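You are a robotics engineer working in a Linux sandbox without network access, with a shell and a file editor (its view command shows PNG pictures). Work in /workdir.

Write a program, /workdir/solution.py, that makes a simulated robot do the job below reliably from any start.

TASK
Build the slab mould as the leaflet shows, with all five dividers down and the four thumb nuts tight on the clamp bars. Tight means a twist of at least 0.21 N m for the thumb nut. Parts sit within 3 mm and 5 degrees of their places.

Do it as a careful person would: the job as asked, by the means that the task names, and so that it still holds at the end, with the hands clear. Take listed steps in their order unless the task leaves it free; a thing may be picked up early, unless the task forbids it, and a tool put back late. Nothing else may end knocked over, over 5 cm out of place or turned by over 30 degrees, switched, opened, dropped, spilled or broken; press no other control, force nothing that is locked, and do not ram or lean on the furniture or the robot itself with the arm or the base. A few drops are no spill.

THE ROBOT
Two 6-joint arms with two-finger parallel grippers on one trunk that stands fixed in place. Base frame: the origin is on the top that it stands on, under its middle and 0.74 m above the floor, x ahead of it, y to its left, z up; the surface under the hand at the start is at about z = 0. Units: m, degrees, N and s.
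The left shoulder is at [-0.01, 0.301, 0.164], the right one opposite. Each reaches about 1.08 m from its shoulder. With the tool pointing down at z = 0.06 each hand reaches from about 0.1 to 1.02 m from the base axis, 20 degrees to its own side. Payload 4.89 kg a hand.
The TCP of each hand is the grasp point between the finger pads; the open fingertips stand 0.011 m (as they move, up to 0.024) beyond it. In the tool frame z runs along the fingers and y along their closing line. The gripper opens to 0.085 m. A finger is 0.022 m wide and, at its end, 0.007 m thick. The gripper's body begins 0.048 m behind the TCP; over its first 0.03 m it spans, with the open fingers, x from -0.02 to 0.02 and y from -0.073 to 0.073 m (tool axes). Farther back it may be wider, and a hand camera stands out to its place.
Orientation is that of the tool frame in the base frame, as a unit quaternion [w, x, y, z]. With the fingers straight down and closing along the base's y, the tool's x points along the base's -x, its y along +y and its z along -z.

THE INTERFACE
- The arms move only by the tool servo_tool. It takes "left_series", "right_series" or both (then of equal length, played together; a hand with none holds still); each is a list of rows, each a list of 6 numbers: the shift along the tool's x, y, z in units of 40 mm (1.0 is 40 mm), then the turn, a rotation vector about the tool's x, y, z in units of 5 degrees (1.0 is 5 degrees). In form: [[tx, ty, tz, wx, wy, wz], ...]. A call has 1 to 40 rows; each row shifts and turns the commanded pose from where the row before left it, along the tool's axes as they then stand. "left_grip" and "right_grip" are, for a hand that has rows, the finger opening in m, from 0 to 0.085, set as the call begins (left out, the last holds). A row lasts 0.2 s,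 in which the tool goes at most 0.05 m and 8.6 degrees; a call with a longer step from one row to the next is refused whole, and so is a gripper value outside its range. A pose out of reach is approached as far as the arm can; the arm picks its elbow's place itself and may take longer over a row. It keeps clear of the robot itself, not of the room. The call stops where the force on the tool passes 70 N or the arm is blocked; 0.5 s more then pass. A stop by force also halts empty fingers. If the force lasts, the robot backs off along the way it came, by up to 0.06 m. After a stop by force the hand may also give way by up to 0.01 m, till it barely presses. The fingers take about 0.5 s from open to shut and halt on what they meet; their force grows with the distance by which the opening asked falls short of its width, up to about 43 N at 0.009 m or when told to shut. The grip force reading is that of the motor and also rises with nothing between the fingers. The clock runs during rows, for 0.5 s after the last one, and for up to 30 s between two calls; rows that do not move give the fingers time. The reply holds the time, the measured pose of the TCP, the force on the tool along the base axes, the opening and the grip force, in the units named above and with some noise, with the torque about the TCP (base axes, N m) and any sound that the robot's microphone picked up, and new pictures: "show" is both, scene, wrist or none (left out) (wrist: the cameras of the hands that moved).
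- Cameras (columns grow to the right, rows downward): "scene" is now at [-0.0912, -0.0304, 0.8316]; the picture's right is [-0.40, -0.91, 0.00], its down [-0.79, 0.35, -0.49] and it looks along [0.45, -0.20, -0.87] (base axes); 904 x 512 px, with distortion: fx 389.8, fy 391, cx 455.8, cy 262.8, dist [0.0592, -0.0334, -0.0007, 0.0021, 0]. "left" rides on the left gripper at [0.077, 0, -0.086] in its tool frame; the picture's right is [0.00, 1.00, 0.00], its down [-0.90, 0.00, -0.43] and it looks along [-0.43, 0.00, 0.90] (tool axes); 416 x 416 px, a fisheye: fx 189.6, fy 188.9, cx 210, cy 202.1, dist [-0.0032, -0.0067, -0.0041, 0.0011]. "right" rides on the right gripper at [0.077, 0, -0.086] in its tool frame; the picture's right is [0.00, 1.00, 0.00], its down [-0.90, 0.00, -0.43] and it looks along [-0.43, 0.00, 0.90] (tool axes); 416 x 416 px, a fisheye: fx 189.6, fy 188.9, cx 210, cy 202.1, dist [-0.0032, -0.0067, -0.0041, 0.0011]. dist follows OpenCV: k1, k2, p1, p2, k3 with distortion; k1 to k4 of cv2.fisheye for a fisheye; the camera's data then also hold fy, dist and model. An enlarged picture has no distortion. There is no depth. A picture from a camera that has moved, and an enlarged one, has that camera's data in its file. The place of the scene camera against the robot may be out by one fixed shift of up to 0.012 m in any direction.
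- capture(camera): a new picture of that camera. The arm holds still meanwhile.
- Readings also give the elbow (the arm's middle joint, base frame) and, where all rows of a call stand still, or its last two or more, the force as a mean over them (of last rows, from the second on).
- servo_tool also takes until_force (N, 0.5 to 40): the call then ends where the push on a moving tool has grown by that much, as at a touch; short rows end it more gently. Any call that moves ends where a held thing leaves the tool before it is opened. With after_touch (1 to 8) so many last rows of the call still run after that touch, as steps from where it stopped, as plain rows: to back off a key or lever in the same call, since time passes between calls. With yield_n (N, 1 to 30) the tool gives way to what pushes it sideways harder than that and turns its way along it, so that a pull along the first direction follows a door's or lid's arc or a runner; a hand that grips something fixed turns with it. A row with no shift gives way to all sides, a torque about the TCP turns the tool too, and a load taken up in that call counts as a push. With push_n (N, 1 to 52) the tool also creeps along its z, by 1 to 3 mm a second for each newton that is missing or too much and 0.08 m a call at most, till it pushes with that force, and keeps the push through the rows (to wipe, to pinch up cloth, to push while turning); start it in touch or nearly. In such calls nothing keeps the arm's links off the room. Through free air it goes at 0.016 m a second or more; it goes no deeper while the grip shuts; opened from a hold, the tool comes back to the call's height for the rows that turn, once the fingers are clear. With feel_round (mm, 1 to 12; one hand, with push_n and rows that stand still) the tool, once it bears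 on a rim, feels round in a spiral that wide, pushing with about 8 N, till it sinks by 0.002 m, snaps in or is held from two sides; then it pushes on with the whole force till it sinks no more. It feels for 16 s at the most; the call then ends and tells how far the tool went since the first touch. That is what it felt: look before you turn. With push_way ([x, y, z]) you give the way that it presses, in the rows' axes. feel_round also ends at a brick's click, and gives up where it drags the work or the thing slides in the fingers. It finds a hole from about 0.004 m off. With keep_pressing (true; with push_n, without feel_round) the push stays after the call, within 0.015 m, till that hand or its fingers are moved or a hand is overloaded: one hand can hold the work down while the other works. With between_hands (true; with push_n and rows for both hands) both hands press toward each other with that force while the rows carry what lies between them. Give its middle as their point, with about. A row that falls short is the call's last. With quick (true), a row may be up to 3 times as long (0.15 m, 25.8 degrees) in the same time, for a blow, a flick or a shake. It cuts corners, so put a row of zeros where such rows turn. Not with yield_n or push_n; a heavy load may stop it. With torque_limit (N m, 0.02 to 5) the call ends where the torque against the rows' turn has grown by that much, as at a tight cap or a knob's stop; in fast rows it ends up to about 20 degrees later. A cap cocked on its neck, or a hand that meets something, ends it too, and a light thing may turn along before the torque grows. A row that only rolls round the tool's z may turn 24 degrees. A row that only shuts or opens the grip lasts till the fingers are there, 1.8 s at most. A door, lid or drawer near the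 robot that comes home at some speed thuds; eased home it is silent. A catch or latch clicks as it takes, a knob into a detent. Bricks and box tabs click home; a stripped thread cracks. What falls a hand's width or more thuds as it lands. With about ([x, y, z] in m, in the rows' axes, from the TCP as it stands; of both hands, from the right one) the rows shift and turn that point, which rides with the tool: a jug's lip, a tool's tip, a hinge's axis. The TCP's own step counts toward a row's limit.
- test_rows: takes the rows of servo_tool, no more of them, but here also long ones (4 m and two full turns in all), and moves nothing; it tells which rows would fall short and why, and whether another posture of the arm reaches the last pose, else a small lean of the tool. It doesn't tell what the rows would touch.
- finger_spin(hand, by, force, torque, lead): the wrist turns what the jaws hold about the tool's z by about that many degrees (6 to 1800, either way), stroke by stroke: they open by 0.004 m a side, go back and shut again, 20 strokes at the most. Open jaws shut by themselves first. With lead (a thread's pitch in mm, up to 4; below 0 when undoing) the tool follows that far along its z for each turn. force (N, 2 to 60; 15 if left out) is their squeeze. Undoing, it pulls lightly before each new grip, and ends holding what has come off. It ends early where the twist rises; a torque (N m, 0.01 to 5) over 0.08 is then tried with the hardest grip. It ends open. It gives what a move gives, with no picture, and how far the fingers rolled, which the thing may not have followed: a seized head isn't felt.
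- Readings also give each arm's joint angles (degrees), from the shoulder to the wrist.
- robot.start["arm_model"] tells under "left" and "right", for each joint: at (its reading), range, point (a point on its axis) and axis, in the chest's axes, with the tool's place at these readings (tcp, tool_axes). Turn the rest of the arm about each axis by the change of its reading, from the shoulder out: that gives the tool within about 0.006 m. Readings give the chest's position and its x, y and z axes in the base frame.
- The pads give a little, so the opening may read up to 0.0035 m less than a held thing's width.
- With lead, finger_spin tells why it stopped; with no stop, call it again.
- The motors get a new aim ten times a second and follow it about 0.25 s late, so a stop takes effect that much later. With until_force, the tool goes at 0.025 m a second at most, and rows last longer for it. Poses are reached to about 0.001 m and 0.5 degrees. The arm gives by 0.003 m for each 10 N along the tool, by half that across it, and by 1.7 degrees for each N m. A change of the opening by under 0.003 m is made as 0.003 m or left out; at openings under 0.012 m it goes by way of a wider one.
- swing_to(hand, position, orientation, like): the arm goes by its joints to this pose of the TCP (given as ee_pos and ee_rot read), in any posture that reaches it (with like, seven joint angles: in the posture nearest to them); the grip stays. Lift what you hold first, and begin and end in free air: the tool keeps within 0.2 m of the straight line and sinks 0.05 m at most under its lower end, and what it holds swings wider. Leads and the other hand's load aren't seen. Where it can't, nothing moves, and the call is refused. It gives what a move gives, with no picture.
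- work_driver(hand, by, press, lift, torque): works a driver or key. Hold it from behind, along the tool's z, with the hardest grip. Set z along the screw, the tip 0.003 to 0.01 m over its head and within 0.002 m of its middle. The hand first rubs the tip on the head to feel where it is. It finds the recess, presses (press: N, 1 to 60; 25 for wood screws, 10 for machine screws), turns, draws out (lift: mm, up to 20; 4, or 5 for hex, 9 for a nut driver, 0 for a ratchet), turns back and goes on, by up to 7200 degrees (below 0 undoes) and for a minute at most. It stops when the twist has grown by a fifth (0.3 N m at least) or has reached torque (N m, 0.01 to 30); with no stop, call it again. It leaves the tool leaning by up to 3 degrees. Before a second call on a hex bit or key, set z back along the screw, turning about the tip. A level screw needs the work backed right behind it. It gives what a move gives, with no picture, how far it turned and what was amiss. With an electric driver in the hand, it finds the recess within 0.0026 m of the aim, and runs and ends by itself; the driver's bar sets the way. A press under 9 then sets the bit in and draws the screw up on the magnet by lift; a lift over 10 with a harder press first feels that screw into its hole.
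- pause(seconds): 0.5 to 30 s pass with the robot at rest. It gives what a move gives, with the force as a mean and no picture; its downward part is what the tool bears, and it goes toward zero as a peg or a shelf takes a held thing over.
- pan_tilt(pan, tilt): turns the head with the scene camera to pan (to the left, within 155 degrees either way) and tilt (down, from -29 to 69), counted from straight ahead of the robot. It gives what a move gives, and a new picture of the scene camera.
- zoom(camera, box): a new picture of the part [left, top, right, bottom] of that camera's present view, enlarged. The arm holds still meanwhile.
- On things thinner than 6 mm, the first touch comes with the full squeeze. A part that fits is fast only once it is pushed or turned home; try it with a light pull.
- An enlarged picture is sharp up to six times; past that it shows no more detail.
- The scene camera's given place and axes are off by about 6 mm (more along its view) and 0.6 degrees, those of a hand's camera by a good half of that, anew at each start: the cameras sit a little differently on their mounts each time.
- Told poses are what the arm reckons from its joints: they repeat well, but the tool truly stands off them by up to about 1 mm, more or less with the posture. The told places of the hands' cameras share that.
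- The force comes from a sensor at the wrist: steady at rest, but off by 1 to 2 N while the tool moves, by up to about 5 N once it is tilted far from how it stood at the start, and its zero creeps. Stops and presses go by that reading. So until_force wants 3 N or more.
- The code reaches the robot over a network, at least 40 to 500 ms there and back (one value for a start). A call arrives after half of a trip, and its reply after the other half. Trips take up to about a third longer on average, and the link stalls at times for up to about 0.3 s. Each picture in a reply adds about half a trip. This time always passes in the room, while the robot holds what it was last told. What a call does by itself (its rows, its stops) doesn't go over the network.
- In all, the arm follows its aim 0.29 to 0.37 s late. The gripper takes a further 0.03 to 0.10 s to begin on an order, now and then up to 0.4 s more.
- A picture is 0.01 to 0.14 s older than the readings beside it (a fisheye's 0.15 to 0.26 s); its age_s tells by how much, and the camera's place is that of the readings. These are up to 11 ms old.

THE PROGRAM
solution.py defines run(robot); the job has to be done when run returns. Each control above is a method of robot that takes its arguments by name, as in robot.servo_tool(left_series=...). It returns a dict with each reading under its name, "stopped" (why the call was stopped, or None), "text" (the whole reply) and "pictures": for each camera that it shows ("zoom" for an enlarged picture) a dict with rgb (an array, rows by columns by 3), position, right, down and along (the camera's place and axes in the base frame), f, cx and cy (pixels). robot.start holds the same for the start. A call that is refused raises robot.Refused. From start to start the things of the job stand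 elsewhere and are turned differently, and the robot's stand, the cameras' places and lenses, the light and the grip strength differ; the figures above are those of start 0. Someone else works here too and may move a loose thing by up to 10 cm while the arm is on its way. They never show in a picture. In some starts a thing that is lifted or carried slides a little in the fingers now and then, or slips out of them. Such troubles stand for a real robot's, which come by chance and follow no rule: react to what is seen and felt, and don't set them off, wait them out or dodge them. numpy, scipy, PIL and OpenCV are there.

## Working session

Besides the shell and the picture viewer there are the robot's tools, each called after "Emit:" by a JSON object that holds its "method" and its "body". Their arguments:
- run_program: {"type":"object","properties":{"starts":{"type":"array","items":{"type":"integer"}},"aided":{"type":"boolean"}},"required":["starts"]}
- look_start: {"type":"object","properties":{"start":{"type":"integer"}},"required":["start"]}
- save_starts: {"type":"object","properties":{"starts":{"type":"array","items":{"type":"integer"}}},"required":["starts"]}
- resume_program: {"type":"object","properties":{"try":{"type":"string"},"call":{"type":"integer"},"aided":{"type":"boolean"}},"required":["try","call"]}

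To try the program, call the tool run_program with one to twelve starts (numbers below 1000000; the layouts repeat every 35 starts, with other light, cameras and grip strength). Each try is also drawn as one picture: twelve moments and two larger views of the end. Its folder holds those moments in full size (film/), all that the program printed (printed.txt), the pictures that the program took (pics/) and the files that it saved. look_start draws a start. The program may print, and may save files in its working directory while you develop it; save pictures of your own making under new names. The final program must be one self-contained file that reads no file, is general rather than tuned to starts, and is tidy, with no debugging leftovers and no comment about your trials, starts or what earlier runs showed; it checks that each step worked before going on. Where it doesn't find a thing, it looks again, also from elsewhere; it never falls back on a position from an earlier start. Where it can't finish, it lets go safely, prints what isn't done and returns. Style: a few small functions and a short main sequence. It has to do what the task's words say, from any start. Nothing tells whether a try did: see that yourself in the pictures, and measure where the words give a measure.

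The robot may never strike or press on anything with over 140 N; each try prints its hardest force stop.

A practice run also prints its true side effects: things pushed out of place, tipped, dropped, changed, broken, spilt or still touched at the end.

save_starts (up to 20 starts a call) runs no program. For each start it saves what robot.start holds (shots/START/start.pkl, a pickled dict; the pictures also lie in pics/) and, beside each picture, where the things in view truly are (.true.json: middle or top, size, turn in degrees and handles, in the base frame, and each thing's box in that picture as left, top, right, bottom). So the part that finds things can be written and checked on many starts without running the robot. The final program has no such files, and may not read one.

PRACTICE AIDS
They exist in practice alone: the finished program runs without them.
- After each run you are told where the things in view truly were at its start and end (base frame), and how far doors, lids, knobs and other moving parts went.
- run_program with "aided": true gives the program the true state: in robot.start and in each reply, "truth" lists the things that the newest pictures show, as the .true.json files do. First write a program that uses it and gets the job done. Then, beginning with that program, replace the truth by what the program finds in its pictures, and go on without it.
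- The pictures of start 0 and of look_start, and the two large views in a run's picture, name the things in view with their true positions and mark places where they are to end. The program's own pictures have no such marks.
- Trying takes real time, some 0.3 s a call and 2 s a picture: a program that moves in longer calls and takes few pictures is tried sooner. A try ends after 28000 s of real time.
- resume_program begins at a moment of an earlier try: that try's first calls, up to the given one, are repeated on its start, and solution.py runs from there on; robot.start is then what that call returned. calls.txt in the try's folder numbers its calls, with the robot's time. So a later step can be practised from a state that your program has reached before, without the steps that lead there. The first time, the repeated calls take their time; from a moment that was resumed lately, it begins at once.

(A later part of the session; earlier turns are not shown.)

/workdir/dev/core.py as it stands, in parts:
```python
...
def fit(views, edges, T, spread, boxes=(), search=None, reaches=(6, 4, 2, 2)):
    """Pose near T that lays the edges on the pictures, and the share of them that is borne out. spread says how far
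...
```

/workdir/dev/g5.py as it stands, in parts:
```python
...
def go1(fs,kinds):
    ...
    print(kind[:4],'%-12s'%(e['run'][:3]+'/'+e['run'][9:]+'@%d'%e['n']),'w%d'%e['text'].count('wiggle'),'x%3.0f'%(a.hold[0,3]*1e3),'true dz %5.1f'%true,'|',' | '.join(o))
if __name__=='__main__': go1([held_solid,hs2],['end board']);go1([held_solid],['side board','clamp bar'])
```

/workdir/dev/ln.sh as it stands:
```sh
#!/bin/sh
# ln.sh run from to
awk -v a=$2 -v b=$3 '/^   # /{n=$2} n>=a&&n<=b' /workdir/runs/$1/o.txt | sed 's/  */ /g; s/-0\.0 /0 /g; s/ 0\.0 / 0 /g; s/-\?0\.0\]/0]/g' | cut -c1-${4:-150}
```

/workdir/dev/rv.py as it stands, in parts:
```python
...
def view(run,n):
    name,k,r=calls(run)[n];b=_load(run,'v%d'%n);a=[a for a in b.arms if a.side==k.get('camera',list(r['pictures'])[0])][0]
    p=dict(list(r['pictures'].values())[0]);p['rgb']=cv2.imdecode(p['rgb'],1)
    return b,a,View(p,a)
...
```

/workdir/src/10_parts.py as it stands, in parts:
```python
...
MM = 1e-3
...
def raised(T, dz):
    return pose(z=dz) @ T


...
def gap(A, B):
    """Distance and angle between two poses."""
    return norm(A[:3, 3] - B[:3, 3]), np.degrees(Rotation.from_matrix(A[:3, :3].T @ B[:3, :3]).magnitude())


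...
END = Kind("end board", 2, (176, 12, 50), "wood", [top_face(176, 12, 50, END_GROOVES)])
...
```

```bash
cd /workdir/dev && cat > g6.py <<'E'
from g5 import *
def hs3(arm, view):
    kind, T = arm.held.kind, view.hand @ arm.hold
    across = np.ptp(kind.edges[..., 0], axis=1) < .1 * MM
    edges = np.repeat(kind.edges, 1 + 2 * across * (kind is END), 0)
    spread = dict(x=.001, y=.0005, yaw=.3)
    best, share = fit([view], edges, T, spread, reaches=(3, 2, 2))
    for free, gain in ((dict(x=.0004,z=.002), .06), (dict(x=.003, z=.002, pitch=3), .15)):
        if share < 1 - gain:
            S, better = max((fit([view], edges, raised(T, -z * MM), {**spread, **free}, reaches=(4, 3, 2, 2))
                             for z in range(0, 15, 3)), key=lambda f: f[1] - 2 * gap(f[0], T)[0])
            if better > share + gain:
                best, share = S, better
    return best, share
go1([held_solid,hs3],['end board','side board','clamp bar'])
E
python3 g6.py | awk '{s=$0; gsub(/p-0.0|p 0.0/,"",s); print s}' | grep -v -E "dz +-?0\.[0-9] \| +-?0\.[0-9] +-?0\.0 +[0-9.]+ \| +-?0\.[0-9] +-?0\.0 "; python3 g4.py side clam | cut -c1-330; ./ln.sh 037_start61 84 135
```

```text
end  036/38@92    w0 x  0 true dz   0.6 |  -0.1   0.0  0.97 |   0.0   1.1  1.00
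end  036/41@112   w1 x -0 true dz  -4.6 |   0.6  -5.4  1.00 |   0.5  -5.6  0.97
end  037/44@126   w2 x  0 true dz -12.0 |  -3.1  -3.6  0.95 |   0.4  -1.4  0.92
end  037/44@863   w0 x  0 true dz  -6.3 |  -0.2  -7.1  0.96 |  -0.1  -6.9  0.97
end  037/49@112   w0 x  1 true dz  -0.0 |   0.7   0.0  0.97 |   0.5  -1.6  1.00
end  037/50@118   w0 x -1 true dz  -0.0 |   0.2  -1.3  1.00 |   0.2  -1.3  1.00
end  037/61@165   w0 x  0 true dz  -0.2 |   0.8   0.0  0.81 |   0.5  -2.0  0.89
end  037/69@296   w2 x  0 true dz   nan |   0.4  -4.6  0.97 |   0.3  -4.7  0.97
end  037/69@323   w2 x  0 true dz   nan |   0.5  -0.0  0.94 |   0.4  -0.0  0.97
end  037/69@352   w2 x  1 true dz   nan |   0.3   0.0  0.94 |   0.1   0.0  0.97
end  037/69@379   w2 x -1 true dz   nan |   0.5   0.0  0.94 |   0.3  -1.1  0.97
end  037/69@406   w2 x -1 true dz   nan |   0.3   0.0  0.97 |   0.2   0.0  0.97
end  037/69@943   w2 x  0 true dz  -1.3 |   0.2   0.0  0.94 |   0.1   0.0  0.97
end  037/80@112   w2 x -0 true dz  -2.7 |   0.2  -0.0  0.90 |  -0.0  -1.8  0.97
side 037/44@101   w0 x  0 true dz  -6.8 |  -0.4  -7.3  1.00 |  -0.3  -7.1  1.00
side 037/56@198   w1 x  0 true dz  -7.0 |   0.0  -6.3  1.00 |   0.1  -6.1  1.00
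side 037/61@119   w0 x -8 true dz   nan |   1.7   2.0  0.29 |  -0.2   0.0  0.20
clam 036/36@360   w0 x  1 true dz   0.1 |   0.2   0.0  0.77 |  -0.4  -2.8  0.85
clam 036/41@353   w0 x  3 true dz  -1.6 |   0.7   0.0  0.94 |   0.6   0.0  0.94
clam 037/44@1044  w2 x  0 true dz  -2.2 |   0.9   0.0  0.89 |   0.9   0.0  0.89
clam 037/61@511   w0 x  1 true dz  -0.4 |  -0.2  -1.4  0.94 |  -0.5  -2.6  0.97
clam 037/80@445   w2 x -1 true dz  -2.3 |   0.7   0.0  0.94 |   0.7   0.0  0.94
## 036_start36 45 side board slot1 hand[0.0 0.0 53.0 | 180.0 0.0 0.0] hold [0.7 0.1 -52.3 | 179.9 0.0 0.0] 0.96 
   sink=6  xy 0.0 0.0 z 88.5 F -0.2 0.6 0.6 Mp -0.19;   sink=7 STOP xy 0.1 -0.1 z 74.7 F 0.4 0.6 0.4 Mp -0.03;   wig xy 0.1 -0.3 z 69.9 F -0.4 1.1 0.3 Mp -0.07;   sink=12 STOP xy 0.1 0.0 z 16.9 F -0.2 -0.2 -0.1 Mp -0.06;
## 036_start36 334 clamp bar slot0 hand[0.0 0.0 27.5 | 0.0 0.0 0.0] hold [0.8 0.1 -27.1 | -0.1 0.0 0.0] 1.00 s1(0.6 -0.4 -0.0) s0(-0.1 -0.2 -0.0) l1(0.0 -1.1 0.2) l0(0.0 -1.4 0.0) e
   sink=6  xy -0.3 -0.0 z 88.8 F 2.6 0.5 1.3 Mp -0.07;   wig xy -0.3 0.5 z 83.7 F 0.5 0.3 0.1 Mp -0.05;   sink=7 STOP xy -0.2 0.5 z 66.1 F 0.4 0.4 0.3 Mp -0.11;
## 036_start41 44 side board slot1 hand[0.0 0.0 53.0 | 180.0 0.0 0.0] hold [-0.7 0.2 -53.6 | 179.9 0.0 0.0] 1.00 
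   sink=6  xy 0.0 -0.2 z 88.2 F -0.1 0.5 0.9 Mp -0.03;   sink=7 STOP xy 0.4 0.3 z 74.3 F -0.0 0.3 0.6 Mp 0.00;   wig xy 0.4 0.1 z 69.7 F 0.1 0.2 0.1 Mp 0.02;   sink=12 STOP xy 0.3 -0.0 z 16.2 F -0.2 0.4 0.6 Mp -0.03;
## 036_start41 85 side board slot0 hand[0.0 0.0 53.0 | 0.0 0.0 0.0] hold [-0.9 0.1 -53.3 | -0.1 0.0 0.0] 0.98 s1(-0.7 -0.3 0.3)
   sink=6  xy 0.8 -0.2 z 88.8 F -0.1 -0.5 0.9 Mp 0.00;   sink=7 STOP xy 0.2 -0.2 z 70.3 F -2.6 -1.3 -1.0 Mp -0.02;   wig xy 1.1 0.0 z 66.2 F -0.3 -0.6 0.3 Mp 0.03;   sink=12  xy 1.1 -0.1 z 15.7 F -1.0 1.7 9.2 Mp 0.13;
## 036_start67 361 clamp bar slot0 hand[0.0 0.0 27.5 | 0.0 0.0 0.0] hold [0.4 0.5 -27.4 | 0.1 0.0 0.0] 0.98 s0(0.2 0.5 0.1) s1(0.1 1.0 -0.2) l0(0.0 -0.5 0.0) l1(0.0 -0.1 -0.0) e0(1
   sink=6  xy 0.1 0.3 z 87.7 F 0.1 0.4 1.2 Mp -0.02;   wig xy -0.2 0.4 z 83.3 F 0.2 -0.0 0.4 Mp 0.05;   sink=7 STOP xy 0.0 0.2 z 65.6 F 0.3 0.3 0.8 Mp -0.02;
## 036_start67 410 clamp bar slot1 hand[0.0 0.0 27.5 | 0.0 0.0 0.0] hold [0.9 0.5 -27.3 | 0.2 0.0 0.0] 0.61 s0(-0.3 0.9 -0.0) s1(-0.1 1.4 -0.2) l0(0.0 -0.6 0.0) l1(-0.0 -0.4 -0.1) 
   sink=6  xy -0.7 0.7 z 88.8 F 1.1 2.5 0.1 Mp 0.15;   sink=7 STOP xy -0.1 0.8 z 74.0 F 0.9 2.2 1.6 Mp -0.03;   wig xy -0.9 0.6 z 69.8 F 0.7 3.2 0.6 Mp 0.01;   sink=12 STOP xy -0.5 0.6 z 66.0 F 0.7 3.1 1.0 Mp 0.02;
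## 037_start44 1044 clamp bar slot1 hand[0.0 0.0 27.5 | 0.0 0.0 0.0] hold [1.1 0.3 -28.2 | -0.3 0.0 0.0] 0.71 s0(-0.7 -0.3 -0.0) s1(0.5 0.1 -0.0) e1(-2.0 1.8 -0.0) l1(0.0 -0.1 -0.3) 
   sink=6 STOP xy 0.7 0.2 z 93.5 F 0.6 0.1 -0.8 Mp -0.11;   wig xy 0.2 0.1 z 89.5 F 0.4 -0.2 0.1 Mp -0.05;   sink=7 STOP xy 0.6 -0.0 z 75.9 F 1.9 0.2 -0.7 Mp -0.02;   wig xy 0.3 0.2 z 71.7 F -0.1 -0.1 0.3 Mp 0.02;   sink=12 STOP xy 0.0 -0.4 z 68.2 F 0.2 0.1 0.4 Mp -0.07;
## 037_start49 82 side board slot0 hand[0.0 0.0 53.0 | 0.0 0.0 0.0] hold [0.8 -0.4 -53.5 | -0.0 0.0 0.0] 0.94 s1(-0.1 0.2 -0.2)
   sink=6  xy 0.2 -0.4 z 88.1 F -0.1 0.4 0.5 Mp -0.04;   sink=7 STOP xy -0.8 -0.3 z 69.3 F -3.1 0.4 -0.8 Mp 0.01;   wig xy -0.1 -0.4 z 65.5 F -1.3 0.5 0.8 Mp 0.04;   sink=12 STOP xy 0.1 -0.5 z 16.3 F 0.4 -0.0 0.3 Mp 0.03;
## 037_start49 372 clamp bar slot1 hand[0.0 0.0 27.5 | 0.0 0.0 0.0] hold [0.4 -0.4 -27.4 | -0.0 0.0 0.0] 1.00 s0(0.1 0.2 -0.4) s1(0.4 0.5 0.0) l0(0.0 -1.1 -0.1) l1(0.0 -0.3 -0.0) e0(
   sink=6 STOP xy 0.1 0.3 z 91.4 F -0.1 -0.6 0.0 Mp 0.00;   wig xy -0.0 0.3 z 87.0 F -0.1 0.4 1.0 Mp -0.02;   sink=7 STOP xy 0.5 0.4 z 66.1 F -0.4 -0.4 1.5 Mp -0.12;
## 037_start50 42 side board slot1 hand[0.0 0.0 53.0 | 180.0 0.0 0.0] hold [-0.5 0.5 -52.7 | 179.8 0.0 0.0] 1.00 
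   sink=6 STOP xy -0.2 -0.0 z 91.1 F 0.1 0.8 -0.1 Mp 0.04;   wig xy -0.0 0.2 z 87.1 F 0.1 1.2 0.7 Mp 0.08;   sink=7 STOP xy 0.0 0.4 z 65.8 F 1.1 0.0 0.4 Mp 0.31;   wig xy -0.6 0.1 z 61.6 F -0.5 0.7 2.2 Mp -0.00;   sink=12  xy -0.5 -0.0 z 16.0 F -0.8 3.8 11.5 Mp -0.09;
## 037_start50 87 side board slot0 hand[0.0 0.0 53.0 | 0.0 0.0 0.0] hold [-0.5 -0.3 -53.5 | 0.1 0.0 0.0] 1.00 s1(-0.7 0.1 0.3)
   sink=6 STOP xy -0.0 -0.1 z 90.8 F 0.1 0.0 -0.1 Mp 0.01;   wig xy -0.3 0.2 z 86.7 F 0.1 0.4 0.4 Mp 0.01;   sink=7 STOP xy -0.1 0.1 z 16.0 F 0.1 -0.0 0.5 Mp 0.00;
## 037_start56 198 side board slot0 hand[0.0 0.0 53.0 | 0.0 0.0 0.0] hold [0.1 0.2 -58.8 | -0.3 0.0 0.0] 0.66 s1(-0.4 -0.4 0.0)
   sink=6  xy -0.2 0.1 z 88.1 F 0.5 -0.3 1.2 Mp 0.06;   wig xy -0.6 -0.1 z 83.8 F 0.8 -0.8 0.8 Mp 0.13;   sink=7 STOP xy -0.5 -0.3 z 16.7 F 0.2 0.3 1.2 Mp 0.02;
## 037_start56 460 clamp bar slot0 hand[3.5 0.0 28.9 | 0.0 12.0 0.0] hold [2.3 -0.1 -28.8 | 0.0 -12.0 -0.0] 1.00 s1(-0.1 -0.8 -0.1) s0(0.2 -0.7 -0.1) l0(0.0 -0.8 0.0) l1(-0.0 0.3 0.0) e
   sink=6  xy 0.2 0.1 z 87.9 F 0.2 0.8 1.3 Mp 0.01;   wig xy 0.2 0.4 z 83.4 F 0.4 1.0 0.4 Mp 0.08;   sink=7 STOP xy 0.2 0.4 z 65.7 F 0.1 0.8 1.8 Mp 0.03;
## 037_start58 419 clamp bar slot1 hand[0.0 0.0 27.5 | 0.0 0.0 0.0] hold [0.8 0.3 -27.7 | -0.0 0.0 0.0] 0.94 s1(-0.1 1.3 0.1) s0(-0.4 -0.3 0.1) l1(-0.0 0.1 0.3) e1(0.1 0.8 -0.4) e0(
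   sink=6  xy 0.1 0.4 z 88.0 F -0.3 -0.5 0.4 Mp -0.04;   sink=7 STOP xy 0.9 0.1 z 68.6 F 0.2 -0.3 1.4 Mp -0.13;   wig xy 1.8 0.2 z 68.2 F -0.3 3.2 12.4 Mp 0.11;   sink=12  xy 1.7 0.0 z 65.3 F -0.4 1.7 21.6 Mp -0.06;
## 037_start61 42 side board slot0 hand[6.9 -0.0 55.1 | 180.0 -24.0 0.0] hold [-17.2 0.7 -53.4 | 179.9 -24.0 0.1] 0.99 
   sink=6 STOP xy 0.4 0.2 z 93.3 F -0.8 0.4 -0.1 Mp -0.10;   wig xy 0.1 -0.4 z 89.4 F -0.3 0.3 -0.0 Mp -0.04;   sink=7 STOP xy -0.6 0.3 z 18.2 F -0.3 0.1 1.4 Mp 0.11;
## 037_start70 100 side board slot1 hand[-3.5 0.0 54.4 | 180.0 12.0 0.0] hold [8.3 -0.0 -54.4 | -179.9 12.0 0.0] 1.00 s0(0.5 -0.1 -0.0)
   sink=6  xy -0.2 0.1 z 88.1 F 0.2 -0.1 0.1 Mp 0.01;   sink=7 STOP xy 0.0 -0.3 z 74.8 F 0.1 -0.1 0.4 Mp -0.01;   wig xy 0.5 -0.5 z 70.5 F 0.3 -0.0 0.2 Mp 0.04;   sink=12  xy 0.5 -0.0 z 16.3 F -2.4 -1.4 9.9 Mp 0.01;
## 037_start70 333 clamp bar slot1 hand[0.0 0.0 27.5 | 0.0 0.0 0.0] hold [0.1 1.2 -26.8 | 0.1 0.0 -0.0] 0.66 s0(-0.2 -0.1 -0.1) s1(-0.4 -0.6 0.1) l1(0.0 -0.3 0.7) l0(0.0 -1.1 0.6) e
   sink=6  xy 0.4 0.5 z 88.2 F -0.5 0.4 -0.1 Mp -0.07;   sink=7 STOP xy 0.4 0.5 z 69.7 F -0.0 0.2 -0.7 Mp 0.02;   wig xy 0.5 0.4 z 66.1 F -0.1 0.1 0.3 Mp -0.10;   sink=12  xy 0.6 0.4 z 65.7 F -3.0 1.2 10.6 Mp -0.03;
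## 037_start70 362 clamp bar slot0 hand[0.0 0.0 27.5 | 0.0 0.0 0.0] hold [-0.0 1.0 -27.2 | 0.1 0.0 0.0] 0.69 s0(0.1 -0.2 -0.1) s1(-0.6 -1.0 -0.1) l1(0.0 -0.3 0.7) l0(0.0 -1.2 0.6) e
   sink=6  xy 0.6 0.3 z 89.3 F 2.6 1.5 1.5 Mp 0.08;   wig xy 0.3 0.6 z 84.9 F 2.6 1.2 0.9 Mp -0.02;   sink=7 STOP xy 0.3 0.4 z 73.5 F 0.6 0.7 0.3 Mp -0.10;   wig xy 0.6 0.6 z 69.8 F 2.6 1.7 1.7 Mp 0.05;   sink=12 STOP xy 0.8 0.3 z 65.2 F 0.5 0.4 1.1 Mp 0.02;
## 037_start80 445 clamp bar slot1 hand[0.0 0.0 27.5 | 0.0 0.0 0.0] hold [0.2 0.3 -27.9 | -0.2 0.0 0.0] 0.94 s1(1.4 0.3 -0.6) s0(-0.1 -0.4 -0.2) l1(0.0 -0.0 -0.2) l0(-0.0 -0.9 -0.3)
   sink=6  xy -0.4 -0.1 z 88.1 F -0.3 -0.1 0.2 Mp -0.11;   sink=7 STOP xy 0.3 -0.3 z 72.3 F -0.1 -0.4 0.0 Mp -0.11;   wig xy 0.0 0.0 z 69.5 F -0.6 0.2 3.0 Mp -0.28;   sink=12 STOP xy -0.5 0.4 z 68.8 F 0.5 0.6 1.1 Mp -0.22;   wig xy 0.4 0.5 z 68.6 F 1.4 4.8 12.8 Mp 0.08;   sink=18 STOP xy -0.5 0.1 z 68.3 F -0.0 1.0 1.1 Mp -0.09;
 # 84 t190 L 1 [416.0 -435.3 115.2 | -91.3 -11.9 -0.2] F 0.8 0.2 -1.2 M -0.08 0.09 -0.03 w40.3 
 # 85 t191 L 1 grip=0.06 [416.2 -427.7 154.6 | -91.3 -12.0 -0.2] F -0.3 -0.1 -0.2 M 0 -0.06 0 w60.8 
 # 86 t192 L 1 LOOK [416.1 -427.8 154.0 | -91.3 -11.9 -0.2] F -0.04 0.06 -0.58 M -0.05 0 -0.01 w60.8 
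 mould 0.82 [316.2 -448.6 0 | 88.7 0 0] s0(0.8 -0.5 0.1)
===== side board call 86 t 192.0 cpu 31
> inspect grip 0.9 left side board[433.6 354.9 0 | -89.9 0 0] hand[-3.5 0 54.4 | 0 -12.0 0] o40
 # 87 t200 L 25 grip=0.06 [432.2 376.0 138.8 | -89.6 -12.2 0] F 0.2 0.4 -0.2 M -0.08 -0.01 0.01 w60.8 
 # 88 t201 L 1 LOOK [432.1 375.9 138.6 | -89.7 -12.1 -0.1] F 0.13 0.41 -0.2 M -0.07 -0.02 0.02 w60.8 
 # 89 t203 L 4 grip=0.085 [432.9 403.6 270.3 | -90.1 -11.7 0] F -1.1 -0.2 -0.3 M 0.02 -0.17 0.02 w85.1 
 # 90 t204 L 1 LOOK [433.1 403.8 270.2 | -90.1 -11.7 -0.2] F -1.03 -0.08 -0.33 M 0.02 -0.16 0.01 w85.1 
!! TROUBLE a side board is not where it was seen
> back_off
===== side board call 90 t 204.2 cpu 34
> look_round
 # 91 t208 L 12 grip=0.085 [433.8 403.3 380.2 | -0.1 0.1 0.5] F -1.2 -0.6 -1.0 M 0.1 -0.17 -0.03 w85.1 
 # 92 t209 L 1 LOOK [433.9 403.3 380.1 | -0.2 0.2 0.5] F -0.98 -0.66 -1.01 M 0.12 -0.11 -0.02 w85.1 
 # 93 t212 R 9 grip=0.085 [61.3 -118.4 379.5 | -0.5 -0.1 -0.2] F 0.4 -0.1 0.3 M 0.01 0.05 0 w84.8 
 # 94 t213 R 1 LOOK [61.3 -118.4 379.6 | -0.3 -0.2 -0.2] F 0.49 -0.17 0.55 M 0.04 0.1 0 w84.8 
 # 95 t217 L 12 grip=0.085 [318.7 -29.6 377.5 | -0.2 0.1 0.3] F -0.5 -0.1 -0.4 M 0.01 -0.04 0 w85.1 
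 # 96 t218 L 1 LOOK [319.1 -29.2 377.6 | -0.2 0.1 0.3] F -0.41 0.09 -0.66 M -0.03 -0.02 0 w85.1 
 # 97 t220 L 5 grip=0.085 [460.2 122.2 380.7 | 0.3 -0.2 -0.1] F -0.6 -0.4 0.3 M 0.07 -0.11 0 w85.1 
 # 98 t221 L 1 LOOK [459.9 121.7 380.6 | 0.3 -0.3 0.1] F -0.91 -0.24 0.09 M 0.02 -0.13 -0.01 w85.1 
 # 99 t223 L 5 grip=0.085 [318.9 251.0 379.8 | 0.3 -0.3 -0.2] F -0.5 -0.2 -0.4 M 0.05 -0.08 0.03 w85.1 
 # 100 t224 L 1 LOOK [319.3 250.8 380.0 | 0.3 -0.2 0] F -0.43 -0.28 -0.43 M 0.06 -0.06 0.01 w85.1 
 # 101 t226 L 5 grip=0.085 [439.6 391.9 380.8 | 0.2 -0.1 -0.3] F -0.6 -1.0 -0.3 M 0.14 -0.1 0 w85.1 
 # 102 t227 L 1 LOOK [439.2 391.5 380.4 | 0.3 -0.2 0] F -0.44 -0.54 -0.46 M 0.06 -0.06 -0.01 w85.1 
 # 103 t230 R 8 grip=0.085 [350.3 -62.1 379.6 | 0.2 0.5 -0.1] F -0.1 -0.2 0.7 M 0.04 -0.04 0 w84.8 
 # 104 t231 R 1 LOOK [350.1 -62.2 379.5 | 0.2 0.2 -0.2] F -0.08 -0.32 0.55 M 0.02 -0.05 0.01 w84.8 
 # 105 t233 R 5 grip=0.085 [470.3 -211.8 379.7 | 0.2 0.3 0.1] F 0.2 0.1 0.6 M -0.03 0.02 0 w84.8 
 # 106 t234 R 1 LOOK [470.2 -211.7 379.7 | 0.2 0.2 -0.1] F 0.11 0.24 0.52 M -0.02 0 0.01 w84.8 
!! TROUBLE the right arm has no free way
 room [541.0 -493.5 130.0 | 0 30.0 0] [636.0 -493.5 130.0 | 0 -8.7 0] [1192.0 0 0.0 | 0 0.0 0] [692.0 734.6 178.0 | 0 0.0 0] [0.0 -1465.4 0 | 0 0.0 0]
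 base [316.2 -448.6 0 | 88.7 0 0] clutter 1476
 stock side board [114.2 -257.6 0 | -177.9 0 0]
 stock end board [147.9 -146.4 0 | -12.6 0 0] [377.4 -70.9 0 | -159.1 0 0]
 stock long divider [315.9 388.7 6.0 | -90.2 0 0] [242.4 388.6 6.0 | 90.3 0 0]
 stock cross divider
 stock clamp bar
 stock thumb nut [175.1 -87.7 0 | 0 0.0 0] [300.7 -200.2 0 | 0 0.0 0] [606.1 606.5 0 | 0 0 0]
===== side board call 106 t 234.2 cpu 49
> inspect grip 1.0 left side board[114.2 -257.6 0 | -177.9 0 0] hand[-3.5 0 54.4 | 0 -12.0 0] o40
 # 107 t252 R 10 [162.5 -137.6 620.0 | 50.1 0 0.1] F 0.2 0 0.2 M 0 0.03 0 w84.8 
 # 108 t257 L 24 grip=0.06 [136.8 -257.6 137.9 | -177.8 -11.8 0.1] F 0.1 1.0 -0.7 M -0.14 0.03 0.05 w60.5 
 # 109 t258 L 1 LOOK [136.8 -257.5 137.9 | -177.8 -11.9 0.1] F -0.17 0.91 -0.55 M -0.13 0.02 0.03 w60.5 
 confirm end board[148.5 -145.2 0 | -13.0 0 0] 1.00
 confirm thumb nut[174.5 -87.6 0 | 0 0.0 0] 1.00
 confirm side board[114.0 -257.4 0 | -178.0 0 0] 1.00
> take grip 1.0 left side board[114.0 -257.4 0 | -178.0 0 0] hand[-3.5 0 54.4 | 0 -12.0 0] o40
 # 110 t260 L 2 grip=0.04 [126.0 -257.0 92.8 | -177.8 -11.9 -0.1] F 0.4 0 -0.3 M 0 0.06 0 w40.3 
 # 111 t263 L 1 until_force=6 [117.9 -257.1 54.6 | -177.8 -11.9 0] F -0.4 0.3 -0.6 M -0.04 -0.04 0.03 w40.3 
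 # 112 t264 L 1 LOOK [117.9 -257.0 54.7 | -177.8 -11.9 0] F -0.57 0.34 -0.54 M -0.04 -0.06 0.03 w40.3 
 confirm side board[114.1 -257.4 0 | -178.0 0 0] 1.00
 # 113 t266 L 1 grip=0.0 [118.0 -257.1 54.7 | -177.7 -11.9 -0.1] F -0.31 0.35 0.01 M -0.05 -0.04 0.04 w26.0 
 # 114 t267 L 1 LOOK [118.0 -257.1 54.7 | -177.7 -11.9 -0.1] F -0.1 0.18 0.15 M -0.03 0.01 0.04 w26.0 
 # 115 t271 L 2 until_force=12 [135.2 -256.7 137.2 | -178.1 -11.5 -0.2] F 0.6 1.6 -4.7 M 0.03 -0.13 -0.18 w26.0 
> build_in plan 2.3 slot1 turn0 grip 1.0 left side board[114.1 -257.4 0 | -178.0 0 0] hand[-3.5 0 54.4 | 0 -12.0 0] o40
 # 116 t273 R 3 [60.7 -119.7 619.5 | 70.0 0.1 0.1] F 0.6 -0.6 0.2 M 0.09 0.08 0.01 w84.8 
 # 117 t279 L 26 [220.1 -442.5 179.7 | -91.6 -11.9 0.1] F -0.1 0.2 -2.6 M -0.05 -0.02 0.01 w26.0 
 # 118 t280 L 1 [259.7 -443.0 163.0 | -91.2 -11.7 0.1] F 0 -0.4 -1.8 M 0.03 -0.02 0.02 w26.0 
 # 119 t281 L 1 LOOK [259.6 -443.0 162.7 | -91.2 -11.7 0.1] F -0.2 -0.22 -1.84 M 0.02 -0.06 0.02 w26.0 
!! TROUBLE the side board is not in the fingers as it was
> back_off
 # 120 t283 L 1 until_force=15 [259.9 -443.3 180.0 | -91.2 -11.7 0.1] F 0.1 -0.3 -3.3 M 0.01 -0.01 -0.02 w26.0 
===== side board call 120 t 283.0 cpu 51
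> put_aside grip 1.0 left side board[114.1 -257.4 0 | -178.0 0 0] hand[-3.5 0 54.4 | 0 -12.0 0] o40
> set_down grip 1.0 left side board[258.8 -464.6 42.1 | -91.3 0 0] hand[-3.5 0 54.4 | 0 -12.0 0] o40 [500.0 -150.0 0 | 30.0 0 0]
 # 121 t294 L 40 [498.2 -152.0 180.1 | 29.9 -12.6 0.3] F -0.7 -0.5 -2.3 M 0.1 -0.07 0.02 w26.0 
 # 122 t295 L 2 [497.9 -151.0 104.5 | 30.1 -12.1 0.1] F -0.4 0 -2.2 M 0.02 -0.04 0.01 w26.0 
 # 123 t298 L 2 until_force=8 [498.0 -150.9 54.8 | 30.1 -12.4 0] F -0.8 -0.7 1.4 M 0.16 -0.24 0.02 w26.0 STOP touch 
 # 124 t299 L 1 LOOK [498.0 -150.8 54.8 | 30.1 -12.4 0] F -0.58 -0.78 0.68 M 0.16 -0.19 0.02 w26.0 
 # 125 t301 L 1 grip=0.04 [498.0 -150.8 54.7 | 30.1 -12.4 0] F -0.57 -0.48 0.54 M 0.06 -0.08 0.02 w40.3 
 # 126 t302 L 1 [490.0 -156.0 99.1 | 30.1 -12.4 -0.1] F 0.1 -0.8 -0.8 M 0.14 0.05 0.01 w40.3 
 # 127 t304 L 1 grip=0.06 [482.6 -159.5 137.7 | 30.1 -12.4 0] F -0.5 -0.9 -0.6 M 0.15 -0.06 0.01 w60.8 
===== side board call 127 t 303.5 cpu 53
> inspect grip 0.8 left side board[500.0 -150.0 0 | 30.0 0 0] hand[-3.5 0 54.4 | 0 -12.0 0] o40
 # 128 t306 L 2 grip=0.06 [482.4 -159.2 137.1 | 30.1 -12.4 0] F -0.5 -0.6 -0.2 M 0.1 -0.05 0.03 w60.5 
 # 129 t307 L 1 LOOK [482.4 -159.3 137.2 | 30.1 -12.4 0] F -0.42 -0.48 0.02 M 0.04 -0.02 0.01 w60.5 
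 confirm end board[378.0 -68.1 0 | -159.7 0 0] 1.00
 confirm side board[500.7 -148.6 0 | 29.9 0 0] 1.00
> take grip 0.8 left side board[500.7 -148.6 0 | 29.9 0 0] hand[-3.5 0 54.4 | 0 -12.0 0] o40
 # 130 t310 L 2 grip=0.04 [490.6 -154.6 93.9 | 30.0 -11.8 0.3] F -0.7 -0.3 -0.2 M 0.04 -0.07 0.03 w40.3 
 # 131 t312 L 1 until_force=6 [497.5 -150.9 54.6 | 30.0 -11.7 0.3] F -0.7 -0.1 -0.1 M 0.05 -0.08 0.01 w40.3 
 # 132 t313 L 1 LOOK [497.5 -151.0 54.9 | 30.0 -11.8 0.2] F -0.62 -0.22 -0.16 M 0.04 -0.04 0.02 w40.3 
 confirm side board[501.1 -148.1 0 | 29.9 0 0] 1.00
 # 133 t315 L 1 grip=0.0 [497.5 -151.1 55.0 | 30.0 -11.8 0.2] F -0.64 -0.81 0.05 M 0.09 -0.04 0.03 w26.0 
 # 134 t316 L 1 LOOK [497.5 -151.1 55.0 | 30.0 -11.8 0.2] F -0.6 -1.15 0.17 M 0.12 -0.13 0.02 w26.0 
 # 135 t320 L 2 until_force=12 [482.3 -159.6 137.9 | 30.0 -11.7 0.3] F -0.4 -1.1 -2.9 M 0.16 -0.05 0.01 w26.0 
> build_in plan 2.2 slot1 turn0 grip 0.8 left side board[501.1 -148.1 0 | 29.9 0 0] hand[-3.5 0 54.4 | 0 -12.0 0] o40
```

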